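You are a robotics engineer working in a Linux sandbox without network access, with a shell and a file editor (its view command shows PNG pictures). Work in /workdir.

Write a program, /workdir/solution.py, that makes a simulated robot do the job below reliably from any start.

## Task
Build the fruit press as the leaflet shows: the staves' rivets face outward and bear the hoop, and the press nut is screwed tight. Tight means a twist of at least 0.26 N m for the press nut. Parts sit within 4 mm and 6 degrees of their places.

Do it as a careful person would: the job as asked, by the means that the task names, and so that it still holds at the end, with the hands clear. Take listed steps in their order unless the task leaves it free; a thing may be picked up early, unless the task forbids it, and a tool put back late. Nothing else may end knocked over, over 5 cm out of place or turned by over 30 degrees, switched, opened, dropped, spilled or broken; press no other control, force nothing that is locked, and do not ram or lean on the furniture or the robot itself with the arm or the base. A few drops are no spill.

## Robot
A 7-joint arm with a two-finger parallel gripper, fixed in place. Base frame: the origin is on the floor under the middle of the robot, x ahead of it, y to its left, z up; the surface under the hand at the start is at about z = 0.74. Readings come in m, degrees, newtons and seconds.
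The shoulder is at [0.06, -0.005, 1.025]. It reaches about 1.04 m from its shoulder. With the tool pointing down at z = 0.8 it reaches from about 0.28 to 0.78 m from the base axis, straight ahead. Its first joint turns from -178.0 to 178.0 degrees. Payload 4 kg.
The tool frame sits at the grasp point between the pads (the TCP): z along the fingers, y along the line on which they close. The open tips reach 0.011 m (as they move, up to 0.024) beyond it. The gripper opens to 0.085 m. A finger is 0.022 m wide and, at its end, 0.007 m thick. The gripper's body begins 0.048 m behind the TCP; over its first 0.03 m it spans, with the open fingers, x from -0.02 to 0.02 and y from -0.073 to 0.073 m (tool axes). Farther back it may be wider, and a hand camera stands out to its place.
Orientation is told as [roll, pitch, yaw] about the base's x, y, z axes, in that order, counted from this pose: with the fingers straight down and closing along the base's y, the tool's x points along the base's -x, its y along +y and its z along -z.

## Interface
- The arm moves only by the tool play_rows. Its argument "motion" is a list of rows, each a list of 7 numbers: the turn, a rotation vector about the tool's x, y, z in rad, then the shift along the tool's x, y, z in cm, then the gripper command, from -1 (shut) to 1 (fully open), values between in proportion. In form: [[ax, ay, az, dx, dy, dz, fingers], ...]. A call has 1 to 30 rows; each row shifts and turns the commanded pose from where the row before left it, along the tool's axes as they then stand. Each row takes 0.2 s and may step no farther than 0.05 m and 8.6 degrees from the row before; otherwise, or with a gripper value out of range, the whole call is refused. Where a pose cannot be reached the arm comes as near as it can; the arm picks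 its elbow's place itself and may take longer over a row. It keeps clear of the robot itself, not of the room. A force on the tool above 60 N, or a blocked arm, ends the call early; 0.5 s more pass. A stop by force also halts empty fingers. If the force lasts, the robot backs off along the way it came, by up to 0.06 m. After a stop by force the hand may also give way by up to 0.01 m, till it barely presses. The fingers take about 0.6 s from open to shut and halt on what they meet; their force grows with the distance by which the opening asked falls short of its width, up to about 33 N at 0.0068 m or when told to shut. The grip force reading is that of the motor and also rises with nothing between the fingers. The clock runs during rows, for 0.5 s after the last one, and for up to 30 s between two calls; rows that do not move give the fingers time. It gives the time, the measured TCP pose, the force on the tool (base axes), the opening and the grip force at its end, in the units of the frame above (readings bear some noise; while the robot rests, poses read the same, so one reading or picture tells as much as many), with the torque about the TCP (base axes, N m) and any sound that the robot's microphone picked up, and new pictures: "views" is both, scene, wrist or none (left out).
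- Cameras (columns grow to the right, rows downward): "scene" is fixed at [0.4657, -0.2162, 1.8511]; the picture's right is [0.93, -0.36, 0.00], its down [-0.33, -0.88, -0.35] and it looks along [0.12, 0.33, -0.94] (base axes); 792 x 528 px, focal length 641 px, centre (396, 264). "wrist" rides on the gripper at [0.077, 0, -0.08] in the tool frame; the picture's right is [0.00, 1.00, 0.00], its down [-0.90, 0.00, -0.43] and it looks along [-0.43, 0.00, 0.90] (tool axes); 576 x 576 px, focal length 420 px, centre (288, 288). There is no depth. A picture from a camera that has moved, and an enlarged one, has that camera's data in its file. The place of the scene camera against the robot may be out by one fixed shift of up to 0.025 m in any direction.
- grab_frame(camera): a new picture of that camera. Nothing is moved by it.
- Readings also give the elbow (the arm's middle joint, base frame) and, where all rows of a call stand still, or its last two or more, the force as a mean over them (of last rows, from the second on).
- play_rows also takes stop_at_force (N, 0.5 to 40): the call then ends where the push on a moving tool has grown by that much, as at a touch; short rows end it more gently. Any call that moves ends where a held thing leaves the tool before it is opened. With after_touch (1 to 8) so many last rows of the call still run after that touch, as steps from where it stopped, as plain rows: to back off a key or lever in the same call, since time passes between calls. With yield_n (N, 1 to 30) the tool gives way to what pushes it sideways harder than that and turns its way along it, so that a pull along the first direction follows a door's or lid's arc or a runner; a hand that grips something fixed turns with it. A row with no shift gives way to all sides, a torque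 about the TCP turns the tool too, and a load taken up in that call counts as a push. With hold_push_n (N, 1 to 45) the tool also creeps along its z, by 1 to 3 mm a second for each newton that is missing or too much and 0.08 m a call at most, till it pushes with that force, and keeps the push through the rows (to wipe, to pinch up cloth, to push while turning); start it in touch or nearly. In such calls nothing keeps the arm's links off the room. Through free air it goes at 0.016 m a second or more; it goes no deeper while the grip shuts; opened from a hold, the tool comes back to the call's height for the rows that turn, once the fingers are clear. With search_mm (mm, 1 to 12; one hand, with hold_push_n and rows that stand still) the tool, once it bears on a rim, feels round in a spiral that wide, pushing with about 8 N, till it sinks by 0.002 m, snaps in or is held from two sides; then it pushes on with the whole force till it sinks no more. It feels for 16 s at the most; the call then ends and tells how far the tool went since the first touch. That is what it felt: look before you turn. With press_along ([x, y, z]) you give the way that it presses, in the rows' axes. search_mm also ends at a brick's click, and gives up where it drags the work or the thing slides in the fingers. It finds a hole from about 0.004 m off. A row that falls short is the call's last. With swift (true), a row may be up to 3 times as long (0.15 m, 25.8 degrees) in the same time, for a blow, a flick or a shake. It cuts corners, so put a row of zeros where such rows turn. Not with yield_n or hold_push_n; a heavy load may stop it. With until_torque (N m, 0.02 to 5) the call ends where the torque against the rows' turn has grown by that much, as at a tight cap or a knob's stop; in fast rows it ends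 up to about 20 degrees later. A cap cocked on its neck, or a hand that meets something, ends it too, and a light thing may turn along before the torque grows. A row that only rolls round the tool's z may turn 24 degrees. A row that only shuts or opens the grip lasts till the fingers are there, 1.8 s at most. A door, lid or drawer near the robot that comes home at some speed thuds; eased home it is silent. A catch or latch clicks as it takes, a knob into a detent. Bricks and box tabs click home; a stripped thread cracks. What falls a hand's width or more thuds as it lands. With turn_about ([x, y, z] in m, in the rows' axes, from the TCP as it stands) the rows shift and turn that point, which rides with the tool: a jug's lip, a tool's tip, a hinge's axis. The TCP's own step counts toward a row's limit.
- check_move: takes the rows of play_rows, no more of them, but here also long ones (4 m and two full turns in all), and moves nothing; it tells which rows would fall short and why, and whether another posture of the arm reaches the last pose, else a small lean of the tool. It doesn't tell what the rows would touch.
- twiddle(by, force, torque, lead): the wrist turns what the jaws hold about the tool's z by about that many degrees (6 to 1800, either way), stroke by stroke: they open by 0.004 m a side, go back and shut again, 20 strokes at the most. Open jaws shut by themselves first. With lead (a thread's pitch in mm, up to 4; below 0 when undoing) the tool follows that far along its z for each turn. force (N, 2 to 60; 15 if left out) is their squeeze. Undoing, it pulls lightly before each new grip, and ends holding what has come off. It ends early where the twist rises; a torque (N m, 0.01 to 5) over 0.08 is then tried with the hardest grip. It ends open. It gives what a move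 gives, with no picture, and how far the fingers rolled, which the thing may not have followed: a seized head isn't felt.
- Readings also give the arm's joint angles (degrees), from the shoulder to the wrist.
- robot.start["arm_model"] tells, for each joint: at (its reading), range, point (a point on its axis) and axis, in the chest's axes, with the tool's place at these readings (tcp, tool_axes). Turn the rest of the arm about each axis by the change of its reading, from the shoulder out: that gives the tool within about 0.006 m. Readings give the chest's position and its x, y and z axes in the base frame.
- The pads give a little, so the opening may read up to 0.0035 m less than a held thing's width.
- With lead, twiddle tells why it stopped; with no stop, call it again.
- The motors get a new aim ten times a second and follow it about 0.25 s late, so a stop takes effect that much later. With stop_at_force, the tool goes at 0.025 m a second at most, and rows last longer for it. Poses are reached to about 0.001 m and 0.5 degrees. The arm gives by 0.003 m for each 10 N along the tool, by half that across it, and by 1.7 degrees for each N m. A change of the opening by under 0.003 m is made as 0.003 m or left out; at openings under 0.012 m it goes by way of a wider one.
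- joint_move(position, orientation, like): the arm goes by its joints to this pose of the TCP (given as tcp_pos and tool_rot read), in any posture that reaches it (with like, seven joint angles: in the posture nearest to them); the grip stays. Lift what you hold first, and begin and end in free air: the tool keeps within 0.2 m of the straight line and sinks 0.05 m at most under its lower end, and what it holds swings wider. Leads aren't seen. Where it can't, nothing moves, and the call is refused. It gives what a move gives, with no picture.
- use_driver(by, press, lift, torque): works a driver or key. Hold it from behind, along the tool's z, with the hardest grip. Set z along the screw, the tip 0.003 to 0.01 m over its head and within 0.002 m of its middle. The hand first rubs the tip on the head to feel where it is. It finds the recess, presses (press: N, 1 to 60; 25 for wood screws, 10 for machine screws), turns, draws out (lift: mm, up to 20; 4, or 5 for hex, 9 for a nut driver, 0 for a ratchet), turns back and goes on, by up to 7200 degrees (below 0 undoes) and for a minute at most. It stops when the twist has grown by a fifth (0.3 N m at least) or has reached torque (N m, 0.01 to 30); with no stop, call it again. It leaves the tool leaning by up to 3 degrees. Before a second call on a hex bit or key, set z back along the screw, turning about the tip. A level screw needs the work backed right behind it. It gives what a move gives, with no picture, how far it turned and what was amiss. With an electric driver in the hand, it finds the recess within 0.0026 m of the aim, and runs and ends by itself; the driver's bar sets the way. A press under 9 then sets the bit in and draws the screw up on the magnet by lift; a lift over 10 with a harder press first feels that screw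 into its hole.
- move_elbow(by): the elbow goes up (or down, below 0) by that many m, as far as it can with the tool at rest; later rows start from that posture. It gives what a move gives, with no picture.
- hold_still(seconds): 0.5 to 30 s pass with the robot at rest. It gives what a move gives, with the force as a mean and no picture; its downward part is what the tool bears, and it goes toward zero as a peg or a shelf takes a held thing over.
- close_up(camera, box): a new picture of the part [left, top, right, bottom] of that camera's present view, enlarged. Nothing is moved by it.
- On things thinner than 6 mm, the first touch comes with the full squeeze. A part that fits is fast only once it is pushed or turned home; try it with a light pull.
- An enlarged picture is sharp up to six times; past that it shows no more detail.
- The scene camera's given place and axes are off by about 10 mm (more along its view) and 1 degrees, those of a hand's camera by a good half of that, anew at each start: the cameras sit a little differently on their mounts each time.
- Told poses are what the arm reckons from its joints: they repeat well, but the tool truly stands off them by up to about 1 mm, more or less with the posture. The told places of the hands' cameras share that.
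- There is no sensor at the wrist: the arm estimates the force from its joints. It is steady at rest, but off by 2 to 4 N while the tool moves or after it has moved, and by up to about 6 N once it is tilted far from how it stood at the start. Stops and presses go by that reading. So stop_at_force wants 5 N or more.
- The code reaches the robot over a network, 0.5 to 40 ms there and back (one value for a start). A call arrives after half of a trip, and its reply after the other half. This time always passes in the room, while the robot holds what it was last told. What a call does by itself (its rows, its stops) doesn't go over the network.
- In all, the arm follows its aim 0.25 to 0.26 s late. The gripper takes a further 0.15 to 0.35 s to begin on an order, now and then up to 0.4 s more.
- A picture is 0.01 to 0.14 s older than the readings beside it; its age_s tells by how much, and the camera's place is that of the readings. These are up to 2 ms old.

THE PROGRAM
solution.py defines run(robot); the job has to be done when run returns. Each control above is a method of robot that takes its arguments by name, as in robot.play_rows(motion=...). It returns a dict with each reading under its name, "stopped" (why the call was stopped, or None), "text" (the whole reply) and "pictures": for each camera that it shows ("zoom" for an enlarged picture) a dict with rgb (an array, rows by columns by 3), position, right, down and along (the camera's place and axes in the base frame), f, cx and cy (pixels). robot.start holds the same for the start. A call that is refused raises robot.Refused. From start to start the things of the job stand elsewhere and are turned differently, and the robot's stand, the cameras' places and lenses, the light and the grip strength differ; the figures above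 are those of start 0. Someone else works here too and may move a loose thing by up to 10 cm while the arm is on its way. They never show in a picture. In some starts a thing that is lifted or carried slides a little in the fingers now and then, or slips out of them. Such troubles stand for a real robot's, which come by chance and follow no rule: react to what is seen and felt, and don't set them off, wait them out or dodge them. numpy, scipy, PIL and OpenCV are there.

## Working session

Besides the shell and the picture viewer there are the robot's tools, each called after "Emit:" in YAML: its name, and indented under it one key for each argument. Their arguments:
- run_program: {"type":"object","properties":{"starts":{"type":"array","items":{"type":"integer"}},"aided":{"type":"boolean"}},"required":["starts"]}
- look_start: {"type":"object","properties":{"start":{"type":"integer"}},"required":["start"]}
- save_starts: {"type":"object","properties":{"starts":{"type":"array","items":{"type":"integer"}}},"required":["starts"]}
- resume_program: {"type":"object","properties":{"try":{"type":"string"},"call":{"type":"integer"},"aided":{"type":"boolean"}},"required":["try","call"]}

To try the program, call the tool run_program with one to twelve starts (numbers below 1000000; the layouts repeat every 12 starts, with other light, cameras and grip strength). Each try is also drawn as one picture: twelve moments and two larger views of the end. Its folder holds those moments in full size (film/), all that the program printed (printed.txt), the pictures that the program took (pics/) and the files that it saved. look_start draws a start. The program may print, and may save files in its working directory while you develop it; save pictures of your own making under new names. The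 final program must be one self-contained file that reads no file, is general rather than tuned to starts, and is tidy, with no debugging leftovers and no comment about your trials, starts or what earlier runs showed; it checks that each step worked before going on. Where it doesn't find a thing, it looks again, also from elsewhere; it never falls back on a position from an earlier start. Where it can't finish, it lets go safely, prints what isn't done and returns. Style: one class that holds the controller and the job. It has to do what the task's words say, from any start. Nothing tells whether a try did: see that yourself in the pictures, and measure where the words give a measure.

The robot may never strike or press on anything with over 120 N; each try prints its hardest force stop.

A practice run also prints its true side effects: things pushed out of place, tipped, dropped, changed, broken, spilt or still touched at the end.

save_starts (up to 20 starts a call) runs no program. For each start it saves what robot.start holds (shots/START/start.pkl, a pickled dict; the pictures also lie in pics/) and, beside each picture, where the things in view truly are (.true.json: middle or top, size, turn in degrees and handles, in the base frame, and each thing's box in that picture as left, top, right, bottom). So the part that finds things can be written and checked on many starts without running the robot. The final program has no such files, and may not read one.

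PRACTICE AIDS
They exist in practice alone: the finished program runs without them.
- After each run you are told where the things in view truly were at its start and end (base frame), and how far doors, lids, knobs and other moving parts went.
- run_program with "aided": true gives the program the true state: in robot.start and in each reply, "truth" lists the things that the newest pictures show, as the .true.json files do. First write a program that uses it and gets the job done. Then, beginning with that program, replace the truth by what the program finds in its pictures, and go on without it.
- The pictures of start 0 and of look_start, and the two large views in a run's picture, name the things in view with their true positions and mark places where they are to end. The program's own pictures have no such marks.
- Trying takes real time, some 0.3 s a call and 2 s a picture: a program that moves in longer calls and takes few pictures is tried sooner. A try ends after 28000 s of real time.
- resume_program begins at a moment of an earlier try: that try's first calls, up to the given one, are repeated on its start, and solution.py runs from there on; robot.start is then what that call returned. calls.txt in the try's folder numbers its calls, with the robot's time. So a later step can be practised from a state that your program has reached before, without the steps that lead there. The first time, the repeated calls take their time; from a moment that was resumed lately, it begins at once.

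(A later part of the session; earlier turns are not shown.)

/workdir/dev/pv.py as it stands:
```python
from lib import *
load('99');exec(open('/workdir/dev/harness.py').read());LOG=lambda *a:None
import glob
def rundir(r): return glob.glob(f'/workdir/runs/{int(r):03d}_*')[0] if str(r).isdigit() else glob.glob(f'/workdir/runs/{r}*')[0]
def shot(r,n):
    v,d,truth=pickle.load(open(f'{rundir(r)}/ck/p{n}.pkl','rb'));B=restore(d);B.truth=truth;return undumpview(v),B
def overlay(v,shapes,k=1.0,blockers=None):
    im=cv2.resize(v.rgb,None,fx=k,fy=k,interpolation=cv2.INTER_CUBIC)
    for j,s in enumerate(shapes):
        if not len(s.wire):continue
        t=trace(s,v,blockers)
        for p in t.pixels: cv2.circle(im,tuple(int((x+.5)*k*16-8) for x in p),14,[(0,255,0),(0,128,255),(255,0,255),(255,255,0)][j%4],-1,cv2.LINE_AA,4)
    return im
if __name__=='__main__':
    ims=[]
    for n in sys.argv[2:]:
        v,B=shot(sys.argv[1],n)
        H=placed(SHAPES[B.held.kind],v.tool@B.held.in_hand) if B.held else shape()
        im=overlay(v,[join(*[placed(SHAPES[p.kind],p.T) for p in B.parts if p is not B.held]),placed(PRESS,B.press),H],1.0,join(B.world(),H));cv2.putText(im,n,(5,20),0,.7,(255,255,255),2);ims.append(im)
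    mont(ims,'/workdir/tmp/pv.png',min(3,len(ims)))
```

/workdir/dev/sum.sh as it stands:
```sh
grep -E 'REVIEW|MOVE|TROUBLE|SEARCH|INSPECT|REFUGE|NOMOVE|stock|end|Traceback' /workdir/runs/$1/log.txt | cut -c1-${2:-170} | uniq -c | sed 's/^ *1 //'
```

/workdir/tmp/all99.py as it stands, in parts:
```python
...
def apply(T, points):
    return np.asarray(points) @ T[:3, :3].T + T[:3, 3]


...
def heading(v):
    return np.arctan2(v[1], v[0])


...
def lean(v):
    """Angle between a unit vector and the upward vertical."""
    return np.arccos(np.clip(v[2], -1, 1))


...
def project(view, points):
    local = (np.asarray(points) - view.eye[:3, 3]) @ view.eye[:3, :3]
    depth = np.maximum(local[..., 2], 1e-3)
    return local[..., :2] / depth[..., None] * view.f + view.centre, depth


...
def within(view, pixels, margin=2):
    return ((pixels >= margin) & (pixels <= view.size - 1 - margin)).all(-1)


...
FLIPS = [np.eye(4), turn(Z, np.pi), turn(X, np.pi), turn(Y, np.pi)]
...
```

```bash
cd /workdir; sh dev/sum.sh 022_start22 160 | cut -c1-170 | head -120; grep -c SCREW runs/022_start22/log.txt
```

```text
  stock s77 22 views; new [('block', 0.75, [-305, -132, -39], 1, 0), ('plate', 0.74, [190, -80, -41], 1, 0), ('stave', 0.73, [-160, -178, -14], 1, 0), ('drain',
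MOVE drain tube>press firm c1.7 w26 g7 l30/30 sure True to [0.0, 0.0, 20.5] from [-387.8, -41.7, -15.0]
MOVE stave>press firm c0.9 w30 g7 l15/15 sure True to [-58.5, 19.0, 33.0] from [-456.4, -85.4, -13.4]
MOVE stave>press firm c1.0 w30 g7 l0/0 sure True to [36.1, -49.8, 33.0] from [-159.9, -177.8, -13.9]
MOVE stave>press firm c1.1 w30 g7 l15/15 sure True to [-36.1, -49.8, 33.0] from [-470.6, 76.3, -14.2]
MOVE stave>press firm c1.6 w30 g7 l15/15 sure True to [58.5, 19.0, 33.0] from [-206.3, 193.4, -14.3]
MOVE stave>rack firm c2.3 w30 g7 l25/60 sure False to [-385.0, 95.0, -3.0] from [-225.8, -91.6, -48.5]
INSPECT [ 0. -5. -5.  0.] [-385.1, 95.0, -3.1]
MOVE stave>rack firm c1.3 w30 g7 l15/15 sure False to [-385.0, 5.0, -3.0] from [-384.6, 94.9, -3.1]
TROUBLE 272 RuntimeError('the stave is not where it was')
SEARCH stave 0 [-385.0, 5.0, -3.0]
  stock s290 6 views; new [('stave', 0.45, [-384, 13, 10], 0, 0)] lacking {}
INSPECT [-1.8 -4.6 -5.  -3.1] [-384.4, 13.2, 10.3]
MOVE stave>flat firm c2.6 w30 g7 l52/34 sure False to [-280.0, -60.0, -46.1] from [-384.3, 13.3, 10.5]
TROUBLE 322 RuntimeError('the stave is not where it was')
SEARCH stave 0 [-280.0, -60.0, -49.1]
  stock s340 6 views; new [('stave', 0.79, [-282, -60, -49], 0, 0)] lacking {}
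MOVE stave>rack firm c2.5 w30 g7 l25/60 sure False to [-385.0, 95.0, -3.0] from [-160.7, -134.9, -48.9]
INSPECT [ 0. -5. -5.  0.] [-384.8, 95.4, -3.1]
MOVE stave>rack firm c1.4 w30 g7 l15/15 sure False to [-217.0, 5.0, -3.0] from [-384.5, 95.7, -3.1]
INSPECT [ 0. -5. -5.  0.] [-217.4, 5.1, -3.0]
MOVE stave>rack firm c1.3 w30 g7 l15/15 sure False to [-385.0, 5.0, -3.0] from [-217.2, 5.9, -3.0]
INSPECT [ 0. -5. -5.  0.] [-384.5, 4.9, -3.0]
MOVE stave>rack firm c1.3 w30 g7 l15/15 sure False to [-329.0, 5.0, -3.0] from [-384.6, 4.9, -3.0]
INSPECT [ 0. -5. -5.  0.] [-328.2, 5.6, -3.0]
MOVE stave>rack firm c1.3 w30 g7 l15/15 sure False to [-385.0, 5.0, -3.0] from [-328.1, 5.8, -2.9]
INSPECT [ 0. -5. -5.  0.] [-385.1, 5.6, -3.0]
MOVE stave>rack firm c1.3 w30 g7 l15/15 sure False to [-329.0, 5.0, -3.0] from [-385.2, 5.9, -3.0]
INSPECT [ 1.4 -5.  -5.   0.4] [-328.9, 4.9, -3.0]
MOVE stave>rack firm c1.3 w30 g7 l15/15 sure False to [-217.0, 5.0, -3.0] from [-328.7, 5.2, -2.9]
INSPECT [ 1.4 -5.  -5.   0.4] [-217.0, 5.1, -3.0]
MOVE stave>rack firm c1.3 w30 g7 l15/15 sure False to [-273.0, 5.0, -3.0] from [-217.2, 5.2, -3.0]
INSPECT [ 1.4 -5.  -5.   0.4] [-272.9, 5.1, -3.0]
MOVE stave>rack firm c1.3 w30 g7 l15/15 sure False to [-161.0, 5.0, -3.0] from [-272.8, 5.3, -3.0]
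INSPECT [ 1.4 -5.  -5.   0.4] [-159.7, 4.5, -3.0]
MOVE stave>rack firm c1.3 w30 g7 l15/15 sure False to [-273.0, 95.0, -3.0] from [-159.4, 4.7, -3.0]
INSPECT [ 2.7 -5.  -5.   0.8] [-272.5, 95.0, -3.0]
MOVE stave>rack firm c1.3 w30 g7 l15/15 sure False to [-329.0, 95.0, -3.0] from [-272.9, 94.8, -3.0]
INSPECT [ 2.7 -5.  -5.   0.8] [-327.8, 95.7, -3.0]
MOVE stave>rack firm c1.3 w30 g7 l15/15 sure False to [-161.0, 95.0, -3.0] from [-327.8, 95.3, -3.0]
INSPECT [ 2.7 -5.  -5.   0.8] [-160.0, 94.9, -3.0]
MOVE stave>rack firm c1.3 w30 g7 l15/15 sure False to [-217.0, 5.0, -3.0] from [-160.3, 95.1, -3.1]
INSPECT [ 2.7 -5.  -5.   0.8] [-216.1, 5.6, -3.0]
MOVE stave>rack firm c1.3 w30 g7 l15/15 sure False to [-385.0, 5.0, -3.0] from [-216.3, 5.8, -3.0]
TROUBLE 855 RuntimeError('the stave is not where it was')
SEARCH stave 0 [-385.0, 5.0, -3.0]
  stock s873 6 views; new [('stave', 0.76, [-385, 3, -3], 0, 0)] lacking {}
INSPECT [ 0.  -2.5 -1.1  0. ] [-385.3, 2.9, -3.3]
MOVE stave>rack firm c1.4 w30 g7 l18/15 sure False to [-273.0, 5.0, -3.0] from [-385.3, 3.0, -3.3]
TROUBLE 912 RuntimeError('the stave is not where it was')
SEARCH stave 0 [-273.0, 5.0, -3.0]
  stock s930 6 views; new [('stave', 0.75, [-273, 9, -3], 0, 0)] lacking {}
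INSPECT [ 0.  -2.9 -0.7  0. ] [-273.5, 8.8, -3.3]
MOVE stave>rack firm c1.4 w30 g7 l4/0 sure False to [-385.0, 5.0, -3.0] from [-273.3, 8.9, -3.2]
INSPECT [ 3.  -2.9 -0.7  1.2] [-383.9, 5.6, -3.1]
MOVE stave>press firm c1.1 w30 g7 l0/0 sure True to [0.0, 61.5, 33.0] from [-383.9, 5.9, -3.0]
MOVE stave>rack firm c2.6 w30 g7 l26/60 sure False to [-329.0, 95.0, -3.0] from [-282.3, -59.9, -49.1]
INSPECT [ 0. -5. -5.  0.] [-328.6, 95.2, -3.1]
MOVE stave>rack firm c1.5 w30 g7 l15/15 sure False to [-273.0, 5.0, -3.0] from [-328.4, 95.5, -3.1]
INSPECT [ 0. -5. -5.  0.] [-273.2, 5.2, -3.0]
MOVE stave>rack firm c1.5 w30 g7 l15/15 sure False to [-329.0, 5.0, -3.0] from [-273.2, 5.1, -3.0]
INSPECT [ 0. -5. -5.  0.] [-329.0, 5.7, -3.0]
MOVE stave>rack firm c1.5 w30 g7 l15/15 sure False to [-161.0, 5.0, -3.0] from [-329.1, 5.8, -2.9]
INSPECT [ 0. -5. -5.  0.] [-161.2, 4.5, -3.0]
MOVE stave>rack firm c1.5 w30 g7 l0/0 sure False to [-329.0, 5.0, -3.0] from [-160.8, 4.7, -3.0]
MOVE stave>press firm c1.6 w9 g7 l15/15 sure True to [0.0, -61.5, 33.0] from [-327.8, 5.3, -3.0]
MOVE stave>flat firm c1.8 w30 g7 l1/4 sure False to [-260.0, -80.0, -46.1] from [-208.2, 98.0, -37.4]
MOVE stave>rack firm c2.6 w30 g7 l26/60 sure False to [-329.0, 95.0, -3.0] from [-260.1, -79.7, -49.1]
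INSPECT [ 0. -5. -5.  0.] [-329.1, 94.9, -3.1]
MOVE stave>rack firm c1.6 w30 g7 l15/15 sure False to [-161.0, 5.0, -3.0] from [-328.9, 94.9, -3.1]
INSPECT [ 0. -5. -5.  0.] [-160.8, 5.2, -3.0]
MOVE stave>rack firm c1.6 w30 g7 l15/15 sure False to [-217.0, 95.0, -3.0] from [-160.5, 5.2, -3.0]
INSPECT [ 1.3 -5.  -5.   0.4] [-216.6, 94.6, -3.0]
MOVE stave>rack firm c1.6 w30 g7 l15/15 sure False to [-161.0, 5.0, -3.0] from [-216.5, 94.5, -3.0]
INSPECT [ 1.3 -5.  -5.   0.4] [-160.6, 5.2, -3.0]
MOVE stave>rack firm c1.6 w30 g7 l15/15 sure False to [-217.0, 95.0, -3.0] from [-160.4, 5.6, -2.9]
INSPECT [ 2.7 -5.  -5.   0.8] [-216.6, 95.4, -3.0]
MOVE stave>rack firm c1.6 w30 g7 l15/15 sure False to [-273.0, 95.0, -3.0] from [-216.6, 95.7, -3.0]
INSPECT [ 2.7 -5.  -5.   0.8] [-273.1, 95.2, -3.0]
MOVE stave>rack firm c1.6 w30 g7 l15/15 sure False to [-329.0, 95.0, -3.0] from [-273.4, 95.2, -3.1]
INSPECT [ 2.7 -5.  -5.   0.8] [-328.2, 95.4, -3.0]
MOVE stave>rack firm c1.6 w30 g7 l15/15 sure False to [-385.0, 95.0, -3.0] from [-328.3, 95.2, -3.0]
TROUBLE 1524 RuntimeError('the stave is not where it was')
SEARCH stave 0 [-385.0, 95.0, -3.0]
  stock s1542 6 views; new [('stave', 0.73, [-385, 93, -3], 0, 0)] lacking {}
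INSPECT [ 0.  -2.  -0.7  0. ] [-384.7, 92.8, -3.3]
MOVE stave>rack firm c1.6 w30 g7 l18/15 sure False to [-217.0, 95.0, -3.0] from [-384.7, 92.8, -3.3]
TROUBLE 1580 RuntimeError('the stave is not where it was')
SEARCH stave 0 [-217.0, 95.0, -3.0]
  stock s1598 6 views; new [('stave', 0.75, [-217, 99, -3], 0, 0)] lacking {}
INSPECT [ 0.  -4.2 -0.9  0. ] [-217.1, 98.9, -3.4]
MOVE stave>rack firm c2.1 w30 g7 l26/30 sure False to [-273.0, 5.0, -3.0] from [-217.0, 98.9, -3.4]
INSPECT [ 0. -5. -2.  0.] [-272.8, 5.5, -3.0]
MOVE stave>rack firm c1.9 w9 g7 l15/15 sure False to [-161.0, 5.0, -3.0] from [-272.8, 4.6, -2.9]
INSPECT [ 0. -5. -2.  0.] [-160.4, 4.9, -3.0]
MOVE stave>rack firm c1.9 w9 g7 l15/15 sure False to [-217.0, 5.0, -3.0] from [-160.0, 5.1, -2.9]
INSPECT [ 0. -5. -2.  0.] [-216.2, 5.4, -3.0]
MOVE stave>rack firm c1.6 w30 g7 l0/0 sure False to [-329.0, 5.0, -3.0] from [-216.1, 5.3, -2.9]
INSPECT [ 3.  -5.  -2.   0.6] [-329.1, 5.7, -3.0]
MOVE stave>rack firm c1.7 w30 g7 l0/0 sure False to [-161.0, 95.0, -3.0] from [-328.9, 6.7, -2.9]
MOVE stave>press firm c1.8 w9 g7 l15/15 sure True to [58.5, -19.0, 33.0] from [-160.6, 95.2, -3.0]
MOVE stave>flat firm c1.2 w30 g7 l5/4 sure False to [-200.0, -80.0, -46.1] from [-137.8, -41.2, -48.8]
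MOVE stave>rack firm c2.6 w30 g7 l26/60 sure False to [-329.0, 95.0, -3.0] from [-200.0, -80.1, -49.2]
TROUBLE 1859 RuntimeError('the stave is not where it was')
SEARCH stave 0 [-329.0, 95.0, -3.0]
  stock s1877 6 views; new [('stave', 0.76, [-329, 92, -3], 0, 0)] lacking {}
INSPECT [ 0.  -1.8 -0.3 -0.2] [-328.9, 92.1, -3.0]
MOVE stave>rack firm c1.7 w30 g7 l19/15 sure False to [-217.0, 95.0, -3.0] from [-329.0, 92.1, -3.0]
INSPECT [ 0.  -5.  -0.3 -0.2] [-217.1, 95.7, -3.0]
MOVE stave>rack firm c1.7 w30 g7 l15/15 sure False to [-161.0, 95.0, -3.0] from [-217.4, 95.7, -3.0]
INSPECT [ 0.  -5.  -0.3 -0.2] [-161.0, 94.9, -3.0]
MOVE stave>rack firm c1.7 w30 g7 l15/15 sure False to [-217.0, 95.0, -3.0] from [-161.2, 95.2, -3.1]
INSPECT [ 0.  -5.  -0.3 -0.2] [-217.2, 95.2, -3.0]
MOVE stave>rack firm c1.7 w30 g7 l15/15 sure False to [-161.0, 95.0, -3.0] from [-217.5, 95.1, -3.0]
INSPECT [ 0.  -5.  -0.3 -0.2] [-160.6, 94.7, -3.0]
MOVE stave>rack firm c1.8 w30 g7 l0/0 sure False to [-329.0, 5.0, -3.0] from [-160.8, 95.0, -3.0]
INSPECT [ 3.  -5.  -0.3  0.8] [-328.8, 5.2, -3.0]
MOVE stave>rack firm c1.7 w30 g7 l0/0 sure False to [-385.0, 5.0, -3.0] from [-328.8, 6.1, -3.0]
TROUBLE 2103 RuntimeError('the stave is not where it was')
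SEARCH stave 0 [-385.0, 5.0, -3.0]
8
```

```bash
cd /workdir; grep -n -m3 -A12 'INSPECT' runs/022_start22/log.txt | cut -c1-170 | head -60; sh dev/sum.sh 022_start22 900 | grep REVIEW;  sh dev/sum.sh 022_start16 900 | grep REVIEW; cat dev/pv2.py
```

```text
219:INSPECT [ 0. -5. -5.  0.] [-385.1, 95.0, -3.1]
220-   #235 r20  t352.3 F[0.7, -0.5, -1.7] Mz0.02 w39.3 z0.9408  
221-  p237 confirm stave credit 0.74 [0.0, 0.0, -0.5] [0.0, -0.1, -0.0] [ 0. -5. -5.  0.]
222-   #238 r21  t358.4 F[-0.1, 1.4, 0.7] Mz-0.01 w39.3 z0.9034  
223-  p240 confirm stave credit 0.73 [0.0, -0.0, 1.3] [-0.1, 0.1, -0.0] [ 0. -5. -5.  0.]
224-   #241 r11  t362.4 F[0.6, -0.3, -1.7] Mz0.04 w38.9 z0.9354  
225-  p243 confirm stave credit 0.70 [0.0, 0.0, -0.0] [0.0, -0.3, -0.0] [ 0. -5. -5.  0.]
226-   #244 r4  t365.0 F[-0.7, -0.4, -3.0] Mz-0.36 w38.9 z0.9014  
227-  p246 confirm stave credit 0.70 [0.0, -0.0, -0.1] [-0.0, -0.1, -0.0] [ 0. -5. -5.  0.]
228-CHECKPOINT 246  clock 366.1 real 418 cpu 65 rss 582 {'play': 239, 'hold': 33, 'grab': 28, 'clos': 3}
229-MOVE stave>rack firm c1.3 w30 g7 l15/15 sure False to [-385.0, 5.0, -3.0] from [-384.6, 94.9, -3.1]
230-   #247 r10  t370.6 F[1.4, 0.4, -0.8] Mz-0.1 w43.9 z0.8997  
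231-  p249 confirm stave credit 0.81 [-0.0, -0.0, -0.2] [0.0, 0.3, 0.0] [ 0. -5. -5.  0.]
--
271:INSPECT [-1.8 -4.6 -5.  -3.1] [-384.4, 13.2, 10.3]
272-   #291 r7  t427.2 F[-0.5, 0.4, -3.4] Mz-0.25 w38.9 z0.9147  
273-  p293 confirm stave credit 0.45 [-0.2, -0.1, -0.3] [0.0, 0.0, 0.2] [-2.5 -4.6 -5.  -5. ]
274-   #294 r4  t429.7 F[-0.3, 0.2, -2.0] Mz-0.18 w38.9 z0.9483  
275-  p296 confirm stave credit 0.50 [0.0, 0.0, 0.1] [-0.0, -0.1, -0.2] [-2.5 -4.7 -5.  -5. ]
276-   #297 r14  t435.0 F[-0.6, 0.5, 1.2] Mz-0.19 w38.9 z0.917  
277-  p299 confirm stave credit 0.49 [0.0, 0.0, 0.1] [0.0, 0.1, -0.0] [-2.5 -5.  -5.  -5. ]
278-   #300 r18  t441.1 F[1.2, 0.7, -1.9] Mz-0.11 w38.9 z0.9542  
279-  p302 confirm stave credit 0.44 [-0.0, 0.0, -0.1] [0.1, -0.1, 0.1] [-3.4 -5.  -5.  -5. ]
280-CHECKPOINT 302  clock 442.2 real 502 cpu 75 rss 582 {'play': 295, 'hold': 43, 'grab': 37, 'clos': 3}
281-MOVE stave>flat firm c2.6 w30 g7 l52/34 sure False to [-280.0, -60.0, -46.1] from [-384.3, 13.3, 10.5]
282-   #303 r18  t452.4 F[-0.6, 1.1, -0.8] Mz-0.29 w43.9 z0.8737  
283-  p305 confirm stave credit 0.49 [-0.1, -0.1, 0.1] [-0.1, 0.0, -0.2] [-3.4 -5.  -5.  -5. ]
--
345:INSPECT [ 0. -5. -5.  0.] [-384.8, 95.4, -3.1]
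346-   #367 r11  t544.2 F[0.6, 0.1, -3.6] Mz-0.21 w38.9 z0.903  
347-  p369 confirm stave credit 0.75 [0.0, -0.0, -0.8] [-0.1, 0.0, -0.0] [ 0. -5. -5.  0.]
348-   #370 r6  t547.3 F[0.1, -0.3, -3.8] Mz-0.37 w38.9 z0.9004  
349-  p372 confirm stave credit 0.68 [0.0, 0.0, 1.0] [0.1, -0.1, -0.0] [ 0. -5. -5.  0.]
350-   #373 r12  t551.5 F[-1.2, -0.3, 0.2] Mz-0.07 w38.9 z0.9372  
351-  p375 confirm stave credit 0.80 [0.0, -0.0, 0.6] [0.3, -0.1, 0.0] [ 0. -5. -5.  0.]
352-   #376 r4  t554.1 F[-0.5, 0.3, 1.3] Mz-0.09 w38.9 z0.9036  
353-  p378 confirm stave credit 0.71 [0.0, 0.0, -0.0] [0.0, -0.1, 0.0] [ 0. -5. -5.  0.]
354-CHECKPOINT 378  clock 555.2 real 628 cpu 85 rss 582 {'play': 387, 'hold': 56, 'grab': 48, 'clos': 3}
355-MOVE stave>rack firm c1.4 w30 g7 l15/15 sure False to [-217.0, 5.0, -3.0] from [-384.5, 95.7, -3.1]
356-   #379 r8  t559.4 F[-0.1, -0.3, -0.1] Mz0.14 w43.9 z0.9106  
357-  p381 confirm stave credit 0.81 [-0.1, -0.1, -0.4] [-0.2, -0.0, 0.0] [ 0. -5. -5.  0.]
REVIEW [('st', 0.6, 1, 5.0, 0.4, 0.4), ('dr', 0.74, 1, 0.0, 1.3, 0.4), ('st', 0.61, 1, 6.0, 0.4, 0.8), ('st', 0.61, 1, 9.9, 0.6, 0.4), ('st', 0.63, 1, 8.4, 0.5, 0.6), ('st', 0.65, 1, 7.1, 0.3, 0.3), ('st', 0.67, 1, 8.6, 0.4, 0.3), ('st', 0.72, 0, 2.0, 0.7, 0.8), ('st', 0.65, 1, 6.5, 0.8, 0.6), ('st', 0.61, 1, 7.1, 0.5, 1.3), ('st', 0.62, 1, 5.2, 0.4, 0.7)]
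REVIEW [('st', 0.6, 1, 3.8, 0.6, 0.5), ('dr', 0.73, 1, 0.0, 1.0, 0.0), ('st', 0.6, 1, 8.0, 0.2, 0.5), ('st', 0.64, 1, 9.9, 0.5, 0.5), ('st', 0.61, 1, 9.2, 0.7, 0.6), ('st', 0.65, 1, 7.9, 0.4, 0.4), ('st', 0.64, 1, 8.3, 0.6, 0.7), ('st', 0.7, 1, 5.3, 0.6, 0.5), ('st', 0.62, 1, 9.3, 1.0, 1.2), ('st', 0.6, 1, 8.2, 0.7, 1.7), ('st', 0.66, 1, 7.3, 0.2, 0.7)]
REVIEW [('st', 0.67, 1, 4.9, 0.4, 0.9), ('st', 0.75, 1, 3.1, 0.6, 0.2), ('dr', 0.8, 1, 0.0, 0.8, 0.1), ('st', 0.74, 1, 4.6, 0.6, 0.5), ('st', 0.73, 1, 4.5, 0.4, 0.1), ('st', 0.67, 1, 4.2, 0.1, 0.8), ('st', 0.67, 1, 4.9, 0.2, 1.3), ('st', 0.75, 1, 4.3, 0.4, 0.6), ('st', 0.66, 1, 5.7, 0.6, 0.3), ('st', 0.7, 1, 6.7, 0.7, 0.2), ('st', 0.72, 1, 4.4, 0.6, 0.2)]
REVIEW [('th', 0.86, 1, 0.0, 0.5, 0.2), ('pl', 0.83, 1, 0.0, 0.5, 0.9), ('bl', 0.85, 1, 0.0, 2.5, 2.8), ('pr', 0.64, 1, 0.0, 11.7, 0.9), ('wa', 0.8, 1, 0.0, 0.8, 0.3), ('st', 0.7, 1, 4.0, 1.0, 1.3), ('st', 0.69, 1, 4.6, 0.8, 1.0), ('dr', 0.7, 1, 0.0, 0.8, 0.1), ('st', 0.68, 1, 4.8, 0.3, 0.3), ('st', 0.73, 1, 4.5, 0.3, 0.6), ('ho', 0.75, 1, 0.0, 1.6, 0.3), ('st', 0.63, 1, 5.1, 0.2, 0.8), ('st', 0.63, 1, 4.9, 0.4, 1.0), ('st', 0.66, 1, 4.5, 0.8, 1.2), ('st', 0.62, 1, 5.7, 0.6, 0.5), ('st', 0.74, 1, 6.7, 0.3, 0.8), ('st', 0.78, 1, 4.9, 0.8, 1.3), ('bl', 0.87, 1, 0.0, 2.5, 3.0)]
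from pv import *
ims=[]
for a in sys.argv[1:]:
  r,ns=a.split(':')
  for n in ns.split(','):
    v,B=shot(r,n)
    H=placed(SHAPES[B.held.kind],v.tool@B.held.in_hand) if B.held else shape()
    im=overlay(v,[join(*[placed(SHAPES[p.kind],p.T) for p in B.parts if p is not B.held]),placed(PRESS,B.press),H],1.0,join(B.world(),H));cv2.putText(im,str(n),(5,20),0,.7,(255,255,255),2);ims.append(im)
mont(ims,'/workdir/tmp/pv.png',min(4,len(ims)),0.8 if len(ims)>3 else 1)
```

```bash
cd /workdir/dev; python3 pv2.py 022_start22:237,240,243,246,369,372,375,378; grep -A8 'TROUBLE 272' -B22 ../runs/022_start22/log.txt | cut -c1-150 | head -34
```

```text
   #256 r4  t381.1 F[-0.1, -0.2, -1.0] Mz-0.13 w30.0 z0.8961  
  p258 hold credit 0.88 [-0.1, -0.3, -0.0] [-0.2, 0.1, -0.1]
   #259 r2  t383.1 F[0.1, 0.2, -0.5] Mz0.03 w30.0 z0.871  
  bring 38.0 -> [0.1, -0.1, 0.1] [-0.3, 0.7, 37.7]
   #260 r3 stop_a=8 t384.4 F[0.1, 0.2, -0.9] Mz-0.09 w30.0 z0.8563  
  bring 23.0 -> [-0.2, 0.1, -0.3] [0.1, -1.3, 23.0]
  p262 hold credit 0.91 [-0.1, -0.0, -0.0] [0.2, 0.1, -0.1]
  p262 sight [0.3, -0.7, -0.0]
   #263 r2 stop_a=6 t386.5 F[0.7, 0.8, -1.2] Mz-0.09 w30.0 z0.8535  
  bring 20.5 -> [0.2, -0.2, 0.3] [0.8, 0.6, 20.4]
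   #264 r2 stop_a=6 t387.4 F[0.5, 0.4, -0.6] Mz0.07 w30.0 z0.8512  
  bring 18.0 -> [-0.3, 0.1, -0.3] [-0.3, -0.3, 18.1]
   #265 r12 stop_a=6 t390.4 F[0.9, 0.3, -0.5] Mz-0.04 w30.0 z0.8404  
  bring 7.0 -> [0.2, -0.1, 0.2] [-0.2, -0.0, 7.3]
   #266 r1 stop_a=10 t391.1 F[1.5, -0.1, -0.6] Mz-0.06 w30.0 z0.8368  
  bring 4.0 -> [0.0, 0.3, -0.2] [-0.2, 0.4, 3.7]
   #267 r11 stop_a=7 t393.6 F[1.0, 0.3, 0.8] Mz0.02 w30.0 z0.8334 stopped in row 10: the force on the tool changed by as much as was ask 
  bring -7.0 -> [0.0, 0.2, -0.2] [-0.0, -0.3, 0.3]
   #268 r1  t394.7 F[1.2, 0.5, 0.2] Mz0.03 w38.9 z0.8333  
   #269 r3  t396.0 F[-0.1, 0.8, -0.7] Mz-0.07 w38.9 z0.8528  
   #270 r2  t397.1 F[0.5, 0.5, -0.7] Mz-0.26 w38.9 z0.9009  
  p272 confirm stave credit 0.26 [0.0, 0.0, 0.0] [0.0, 0.0, 0.0] [ 0. -5. -5.  0.]
TROUBLE 272 RuntimeError('the stave is not where it was')
CHECKPOINT 272  clock 398.2 real 460 cpu 65 rss 582 {'play': 275, 'hold': 36, 'grab': 31, 'clos': 3}
SEARCH stave 0 [-385.0, 5.0, -3.0]
   #273 r6  t400.2 F[-0.6, 0.3, 1.1] Mz-0.08 w38.9 z0.9805  
   #276 r4  t402.7 F[-1.2, 1.3, 1.3] Mz-0.15 w38.9 z0.9402  
   #279 r16  t407.6 F[1.6, 0.0, -1.5] Mz0.0 w38.9 z1.0084  
   #282 r4  t410.0 F[1.6, 0.3, -2.7] Mz0.05 w38.9 z0.9779  
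   #285 r10  t413.7 F[1.6, 0.5, -1.8] Mz0.05 w38.9 z0.9778  
   #288 r25  t420.4 F[0.0, -0.9, -2.1] Mz0.01 w38.9 z1.0062  
```

View /workdir/tmp/pv.png

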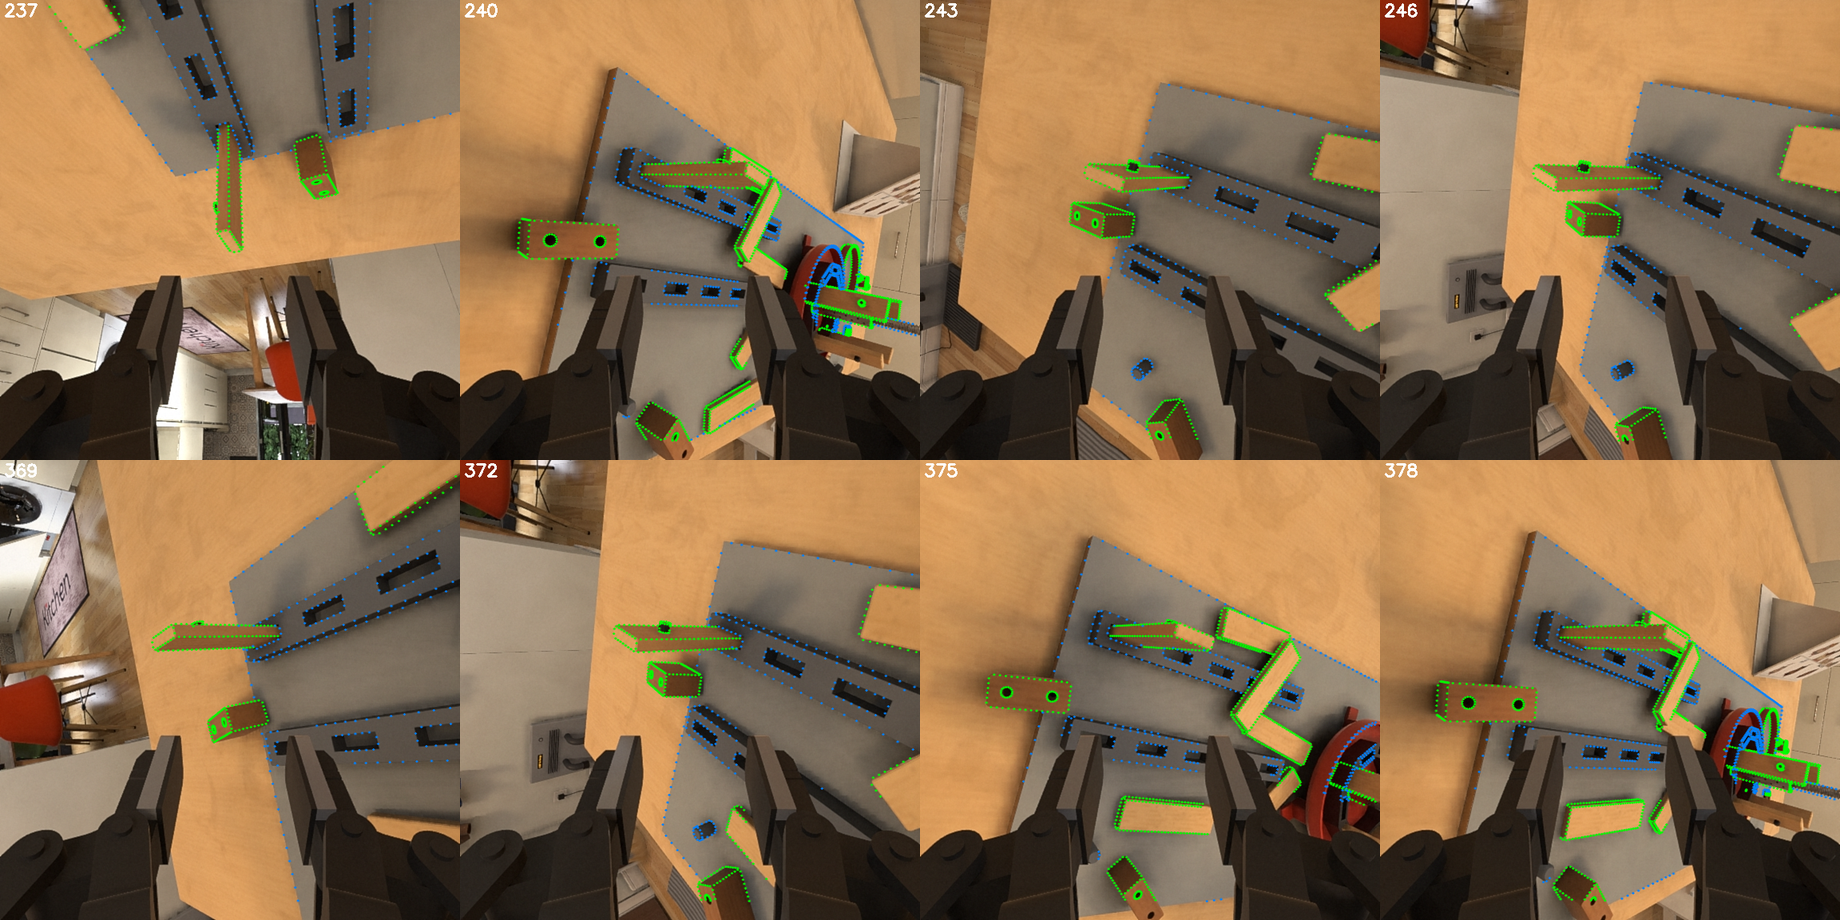

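```bash
cd /workdir; grep -A16 'MOVE push' runs/022_start13/log.txt | cut -c1-170;  grep -A16 'MOVE push' runs/022_start16/log.txt | cut -c1-170; sh dev/sum.sh 022_start16 150 | grep -v INSPECT | grep -v 'stave>rack firm c1' | cut -c1-150 | head -90; cat dev/h1.py
```

```text
MOVE push [-0.6, 36.5, -0.0] l20 from [-80.8, 177.0, -57.3]
   #1448 r9  t1980.5 F[2.2, -0.7, 0.8] Mz0.28 w0.0 z0.8503  
  p1450 confirm stave credit 0.75 [51.6, 56.2, 163.0] [-0.8, -0.1, -0.9] [ 0. -5. -5.  0.]
   #1451 r3  t1982.7 F[2.6, 0.1, -1.2] Mz0.29 w0.0 z0.8116  
   #1452 r5 stop_a=8 t1984.2 F[0.6, -0.6, 0.8] Mz0.24 w0.0 z0.7914  
   #1453 r5 stop_a=6 t1985.8 F[1.3, -0.1, 1.0] Mz0.22 w0.0 z0.7835  
   #1454 r13 stop_a=11 t1988.9 F[1.5, -2.3, 1.1] Mz0.24 w0.0 z0.7828  
   #1455 r3  t1990.0 F[1.2, -1.3, 0.7] Mz0.28 w0.0 z0.783  
   #1456 r3  t1991.2 F[1.7, 0.7, 0.7] Mz0.17 w0.0 z0.8024  
   #1457 r2  t1992.1 F[0.4, 0.4, 0.4] Mz0.21 w0.0 z0.8484  
CHECKPOINT 1457  clock 1992.1 real 2377 cpu 185 rss 566 {'play': 1717, 'hold': 227, 'grab': 167, 'clos': 3}
SEARCH stave 0 [-81.3, 207.0, -60.1]
   #1458 r5  t1993.7 F[2.2, -0.1, -1.0] Mz0.28 w0.0 z0.9745  
   #1461 r4  t1996.2 F[2.8, -0.6, 1.6] Mz0.41 w0.0 z0.947  
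   hold Mz 0.43
   #1464 r9  t2000.4 F[-1.1, 0.7, 0.0] Mz0.13 w0.0 z0.9685  
   #1467 r4  t2003.0 F[1.2, 2.0, -1.6] Mz-0.05 w0.0 z0.9384  
MOVE push [-13.4, -0.1, -0.0] l0 from [-363.3, 36.3, -49.6]
   #2117 r8  t2949.8 F[1.2, -1.2, -0.9] Mz0.05 w0.0 z0.8512  
  p2119 confirm stave credit 0.82 [0.3, 0.4, 0.2] [-0.3, 0.0, 0.3] [ 0. -5. -5.  0.]
   #2120 r2  t2951.7 F[1.5, 1.1, -0.3] Mz0.0 w0.0 z0.8132  
   #2121 r5 stop_a=8 t2953.4 F[2.5, -0.3, -1.9] Mz0.12 w0.0 z0.7908  
   #2122 r4 stop_a=6 t2954.7 F[0.2, 0.0, -1.8] Mz0.05 w0.0 z0.7834  
   #2123 r5 stop_a=11 t2956.2 F[0.6, -0.3, -3.9] Mz0.01 w0.0 z0.7842  
   #2124 r3  t2957.3 F[1.5, 0.3, -2.4] Mz-0.02 w0.0 z0.7835  
   #2125 r3  t2958.4 F[-0.3, 0.6, -1.3] Mz0.1 w0.0 z0.804  
   #2126 r2  t2959.3 F[0.9, 0.8, -1.0] Mz-0.11 w0.0 z0.8546  
CHECKPOINT 2126  clock 2959.3 real 3144 cpu 313 rss 576 {'play': 2278, 'hold': 295, 'grab': 251, 'clos': 3}
SEARCH stave 0 [-371.3, 36.2, -49.1]
   #2127 r5  t2960.9 F[1.1, 1.6, -1.6] Mz-0.11 w0.0 z0.9727  
   #2130 r4  t2963.2 F[1.9, 1.0, -1.7] Mz-0.08 w0.0 z0.9448  
   #2133 r6  t2966.0 F[2.6, 1.3, -3.2] Mz-0.19 w0.0 z0.9041  
   #2136 r15  t2970.7 F[0.7, -2.0, -1.4] Mz0.13 w0.0 z0.9894  
   #2139 r6  t2973.4 F[-0.2, 1.8, -1.5] Mz0.03 w0.0 z0.9738  
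  stock s78 22 views; new [('thrus', 0.85, [511, -73, -63], 1, 0), ('plate', 0.85, [190, -80, -42], 1, 0), ('block', 0.84, [46, -187, -51], 1, 0), ('p
MOVE drain tube>press firm c1.7 w26 g7 l30/30 sure True to [-0.0, 0.0, 20.5] from [-462.9, 24.4, -26.3]
MOVE stave>press firm c1.0 w30 g7 l15/15 sure True to [58.5, 19.0, 33.0] from [-240.8, -182.8, -13.8]
MOVE stave>press firm c1.8 w9 g7 l15/15 sure True to [-36.1, -49.8, 33.0] from [-453.7, 129.4, -14.0]
TROUBLE 161 RuntimeError('the stave is not where it was')
SEARCH stave 0 [-36.1, -49.8, 33.0]
  stock s179 6 views; new [('stave', 0.67, [-37, -51, 33], 0, 0)] lacking {}
TROUBLE 216 RuntimeError('the stave is not where it was')
SEARCH stave 0 [-329.0, 5.0, -3.0]
  stock s234 6 views; new [('stave', 0.82, [-329, 3, -3], 0, 0)] lacking {}
MOVE stave>rack firm c2.3 w30 g7 l11/60 sure False to [-273.0, 95.0, -3.0] from [-179.8, 0.6, -33.2]
TROUBLE 346 RuntimeError('the stave is not where it was')
SEARCH stave 0 [-161.0, 5.0, -3.0]
  stock s364 6 views; new [('stave', 0.81, [-161, 9, -3], 0, 0)] lacking {}
TROUBLE 591 RuntimeError('the stave is not where it was')
SEARCH stave 0 [-329.0, 95.0, -3.0]
  stock s609 6 views; new [('stave', 0.8, [-329, 99, -3], 0, 0)] lacking {}
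MOVE stave>rack firm c2.7 w30 g7 l25/60 sure False to [-273.0, 95.0, -3.0] from [-298.2, -142.2, -48.8]
TROUBLE 720 RuntimeError('the stave is not where it was')
SEARCH stave 0 [-217.0, 5.0, -3.0]
  stock s738 6 views; new [('stave', 0.81, [-216, 10, -3], 0, 0)] lacking {}
MOVE stave>press firm c1.0 w30 g7 l0/0 sure True to [-36.1, -49.8, 33.0] from [-216.7, 95.3, -3.0]
MOVE stave>rack firm c2.8 w30 g7 l25/60 sure False to [-161.0, 95.0, -3.0] from [-285.4, -70.4, -49.2]
TROUBLE 1127 RuntimeError('the stave is not where it was')
SEARCH stave 0 [-385.0, 5.0, -3.0]
  stock s1145 6 views; new [('stave', 0.8, [-385, 8, -3], 0, 0)] lacking {}
MOVE stave>press firm c1.1 w30 g7 l3/0 sure True to [36.1, -49.8, 33.0] from [-385.3, 8.4, -2.9]
MOVE stave>rack firm c4.3 w30 g7 l30/60 sure False to [-273.0, 5.0, -3.0] from [-390.8, -162.6, -53.0]
MOVE stave>press firm c1.0 w30 g7 l15/15 sure True to [-58.5, 19.0, 33.0] from [-385.2, 5.5, -3.0]
TROUBLE 1410 RuntimeError('the stave is not where it was')
SEARCH stave 0 [-329.0, 5.0, -3.0]
  stock s1428 6 views; new [('stave', 0.82, [-329, 1, -3], 0, 0)] lacking {}
TROUBLE 1465 RuntimeError('the stave is not where it was')
SEARCH stave 0 [-385.0, 5.0, -3.0]
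  stock s1483 6 views; new [('stave', 0.44, [-386, 8, -2], 0, 0)] lacking {}
TROUBLE 1489 RuntimeError('the stave is not where it was')
SEARCH stave 0 [-386.2, 8.0, -1.8]
  stock s1507 6 views; new [('stave', 0.53, [-385, 14, 15], 0, 0)] lacking {}
MOVE stave>flat firm c1.9 w30 g7 l16/0 sure True to [300.0, -60.0, -50.5] from [-406.7, 75.3, -28.4]
MOVE stave>press firm c3.7 w30 g7 l30/60 sure True to [-58.5, -19.0, 33.0] from [299.6, -59.9, -53.5]
MOVE stave>flat firm c1.7 w30 g7 l0/4 sure False to [300.0, -60.0, -46.1] from [-188.0, -151.9, -53.3]
MOVE stave>rack firm c2.6 w30 g7 l26/60 sure False to [-273.0, 95.0, -3.0] from [300.0, -59.6, -49.2]
MOVE stave>press firm c1.0 w30 g7 l0/0 sure True to [-0.0, 61.5, 33.0] from [-272.1, 5.3, -3.1]
MOVE stave>flat firm c2.6 w30 g7 l25/64 sure False to [-520.0, -100.0, -57.1] from [-329.5, 99.7, -3.5]
TROUBLE 1697 RuntimeError('the stave is not where it was')
SEARCH stave 0 [-520.0, -100.0, -60.1]
  stock s1715 6 views; new [('stave', 0.77, [-518, -99, -61], 0, 0)] lacking {}
MOVE stave>rack firm c2.7 w30 g7 l55/30 sure False to [-273.0, 95.0, -3.0] from [-518.4, -98.6, -60.6]
TROUBLE 1740 RuntimeError('the stave is not where it was')
SEARCH stave 0 [-273.0, 95.0, -3.0]
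  stock s1758 6 views; new [('stave', 0.78, [-272, 100, -3], 0, 0)] lacking {}
MOVE stave>press firm c1.5 w9 g7 l15/15 sure True to [58.5, -19.0, 33.0] from [-161.3, 6.1, -3.1]
MOVE stave>flat firm c2.6 w30 g7 l23/64 sure False to [-520.0, -100.0, -57.1] from [-384.4, 13.8, 12.9]
TROUBLE 1960 RuntimeError('the stave is not where it was')
SEARCH stave 0 [-520.0, -100.0, -60.1]
  stock s1978 6 views; new [('stave', 0.75, [-513, -87, -65], 1, 0)] lacking {}
MOVE stave>rack firm c4.1 w30 g7 l45/45 sure True to [-217.0, 95.0, -3.0] from [-512.5, -86.5, -64.9]
MOVE stave>press firm c1.7 w9 g7 l15/15 sure True to [-0.0, -61.5, 33.0] from [-217.4, 95.3, -3.1]
MOVE stave>flat rough c4.0 w34 g7 l20/20 sure True to [-240.0, -80.0, -46.0] from [-159.2, -70.9, -50.8]
SEARCH stave 0 [-240.0, -80.0, -49.0]
  stock s2065 6 views; new [('stave', 0.81, [-241, -81, -53], 0, 0)] lacking {}
MOVE stave>rack firm c3.4 w30 g7 l30/60 sure False to [-329.0, 95.0, -3.0] from [-241.2, -81.0, -53.4]
MOVE stave>press firm c1.8 w9 g7 l15/15 sure True to [-36.1, 49.8, 33.0] from [-329.4, 95.3, -3.1]
MOVE push [-13.4, -0.1, -0.0] l0 from [-363.3, 36.3, -49.6]
SEARCH stave 0 [-371.3, 36.2, -49.1]
  stock s2144 6 views; new [('stave', 0.76, [-369, 37, -49], 0, 0)] lacking {}
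MOVE stave>flat rough c4.8 w66 g7 l0/0 sure False to [-240.0, -80.0, -46.0] from [-369.1, 36.7, -49.1]
TROUBLE 2154 RuntimeError('the stave has slipped out of the fingers')
SEARCH stave 0 [-316.8, 6.8, 66.6]
  stock s2172 6 views; new [('stave', 0.78, [-378, 51, -46], 0, 0)] lacking {}
MOVE stave>flat rough c4.6 w64 g7 l20/20 sure False to [-240.0, -80.0, -42.5] from [-377.8, 51.1, -45.6]
TROUBLE 2182 RuntimeError('the stave has slid too far in the fingers')
REFUGE flat [-240.0, -80.0, -32.6]
SEARCH stave 0 [-240.0, -80.0, -45.6]
  stock s2207 6 views; new [('stave', 0.81, [-246, -76, -43], 0, 0)] lacking {}
MOVE stave>rack firm c3.3 w9 g7 l30/60 sure False to [-329.0, 95.0, -3.0] from [-245.7, -76.3, -42.9]
MOVE stave>press firm c1.6 w9 g7 l15/15 sure True to [36.1, 49.8, 33.0] from [-328.6, 94.9, -3.0]
REVIEW [('st', 0.67, 1, 4.9, 0.4, 0.9), ('st', 0.75, 1, 3.1, 0.6, 0.2), ('dr', 0.8, 1, 0.0, 0.8, 0.1), ('st', 0.74, 1, 4.6, 0.6, 0.5), ('st', 0.73, 1,
MOVE hoop>press firm c1.2 w12 g7 l15/15 sure True to [-0.0, 0.0, 70.5] from [216.1, 126.9, -48.6]
MOVE plate>press firm c1.3 w32 g7 l30/30 sure True to [0.0, 0.0, 79.0] from [189.9, -80.1, -41.6]
MOVE block>press firm c1.3 w54 g7 l15/15 sure True to [0.3, -31.9, 93.0] from [-402.9, 140.3, -39.8]
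TROUBLE 2331 RuntimeError('the block is not where it was')
SEARCH block 0 [-402.9, 140.3, -39.8]
  stock s2349 6 views; new [('block', 0.87, [-360, 210, -58], 1, 0)] lacking {}
MOVE block>press firm c1.0 w54 g7 l0/0 sure True to [-0.7, 32.1, 93.0] from [45.9, -186.9, -50.8]
MOVE block>flat firm c1.3 w54 g7 l30/30 sure True to [200.0, -60.0, -44.0] from [-359.9, 210.2, -57.9]
MOVE block>flat firm c1.7 w54 g7 l30/60 sure True to [200.0, -60.0, -37.0] from [199.2, -59.6, -47.1]
MOVE block>press firm c0.8 w54 g7 l15/15 sure True to [0.3, -31.9, 93.0] from [199.6, -59.9, -40.0]
MOVE thrust disc>press firm c1.5 w58 g7 l15/15 sure True to [-0.0, 0.0, 117.0] from [510.6, -72.9, -63.0]
MOVE washer>press firm c2.7 w36 g7 l15/15 sure True to [-0.0, -0.0, 129.5] from [377.7, -75.3, -48.3]
# in-hand fits against truth
from pv import *
import re
NM={'stave':'press stave','block':'pressing block','hoop':'press hoop','plate':'pressing plate','washer':'brass washer'}
def err(kind,T,truth):
    ts=[t for t in truth if t['name']==NM.get(kind,kind)]
    if not ts: return None
    best=[]
    for F in (FLIPS[:2] if kind=='stave' else FLIPS[:1]):
        c=apply(T@F,(0,.003,0)) if kind=='stave' else T[:3,3]
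        t=min(ts,key=lambda t:np.linalg.norm(c-t['centre']));tl=np.degrees(lean(T[:3,2]))
        best.append((np.linalg.norm(c-t['centre'])*1000,min(abs(tl-t['tilt']),abs(180-tl-t['tilt']))))
    return min(best)
if __name__=='__main__':
  for r in sys.argv[1:]:
    out=[];t0=time.time()
    for l in open(rundir(r)+'/log.txt'):
        m=re.match(r'\s+p(\d+) hold',l)
        if not m or not os.path.exists(f'{rundir(r)}/ck/p{m[1]}.pkl'): continue
        v,B=shot(r,m[1]);T0=B.held.in_hand;PressBuilder.measure_hold(B,v);e=err(B.held.kind,v.tool@B.held.in_hand,B.truth)
        if e is None or e[0]>60: continue
        out.append((B.held.credit,*e))
        if e[0]>3 or e[1]>2.5 or B.held.credit<.7 or apart(T0,B.held.in_hand)[0]>.003: print(r,m[1],B.held.kind,f'c{B.held.credit:.2f} err {e[0]:.1f} {e[1]:.1f} prior',np.round(err(B.held.kind,v.tool@T0,B.truth),1),dtw(T0,B.held.in_hand),flush=True)
    print(r,len(out),np.median(out,0).round(2),np.percentile(out,90,0).round(2),f'{time.time()-t0:.0f}s')
```

```bash
cd /workdir/dev; cat > k2.py <<'E'
from pv import *
v,B=shot('022_start22',240)
for t in B.truth[:4]: print(t)
E
python3 k2.py; ls ../runs/022_start22/ck | grep -c '^p'; du -sh ../runs/022*
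```

```text
{'name': 'press stave', 'centre': [0.672, 0.039, 0.757], 'size': [0.03, 0.015, 0.11], 'yaw': -11.0, 'tilt': 85, 'foot_top_z': [0.745, 0.769]}
{'name': 'press stave', 'centre': [0.727, 0.098, 0.768], 'size': [0.03, 0.015, 0.11], 'yaw': 62.0, 'tilt': 90, 'foot_top_z': [0.761, 0.776]}
{'name': 'press stave', 'centre': [0.578, -0.148, 0.842], 'size': [0.03, 0.015, 0.11], 'yaw': -53.0, 'tilt': 0, 'foot_top_z': [0.787, 0.897]}
{'name': 'press stave', 'centre': [0.727, 0.276, 0.806], 'size': [0.03, 0.015, 0.11], 'yaw': 90.0, 'tilt': 0, 'foot_top_z': [0.751, 0.861]}
583
9.1M	../runs/022_start12
670M	../runs/022_start13
869M	../runs/022_start16
8.6M	../runs/022_start18
914M	../runs/022_start22
8.5M	../runs/022_start23
```

```bash
cd /workdir/dev; cat > r3.py <<'E'
# collects rivet sightings with truth
from pv import *
rows=[]
for r in sys.argv[1:]:
  for f in sorted(glob.glob(rundir(r)+'/ck/p*.pkl'),key=lambda f:int(f.split('/p')[-1][:-4])):
    n=f.split('/p')[-1][:-4];v,B=shot(r,n)
    ts=[t for t in B.truth if t['name']=='press stave']
    if not ts or B.held: continue
    for p in B.parts:
        if p.kind!='stave': continue
        px,dep=project(v,p.T[None,:3,3])
        if not within(v,px,0)[0] or dep[0]>.5: continue
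        best=[]
        for k,F in enumerate(FLIPS):
            T=p.T@F;c=apply(T,(0,.003,0));t=min(ts,key=lambda t:np.linalg.norm(c-t['centre']))
            dy=abs((np.degrees(heading(-T[:3,0]))-t['yaw']+180)%360-180)
            best.append((np.linalg.norm(c-t['centre'])*1000+dy/5+abs(np.degrees(lean(T[:3,2]))-t['tilt'])/2,k))
        e,k=min(best)
        if e>3.5: continue
        rows.append((r,int(n),[q is p for q in B.parts].index(True),k,p.fitted))
pickle.dump(rows,open(f'/workdir/tmp/riv_{sys.argv[1]}.pkl','wb'));print(len(rows))
E
export OMP_NUM_THREADS=1; python3 r3.py 022_start22 & python3 r3.py 022_start16 022_start13; wait
```

```text
2140
3666
```

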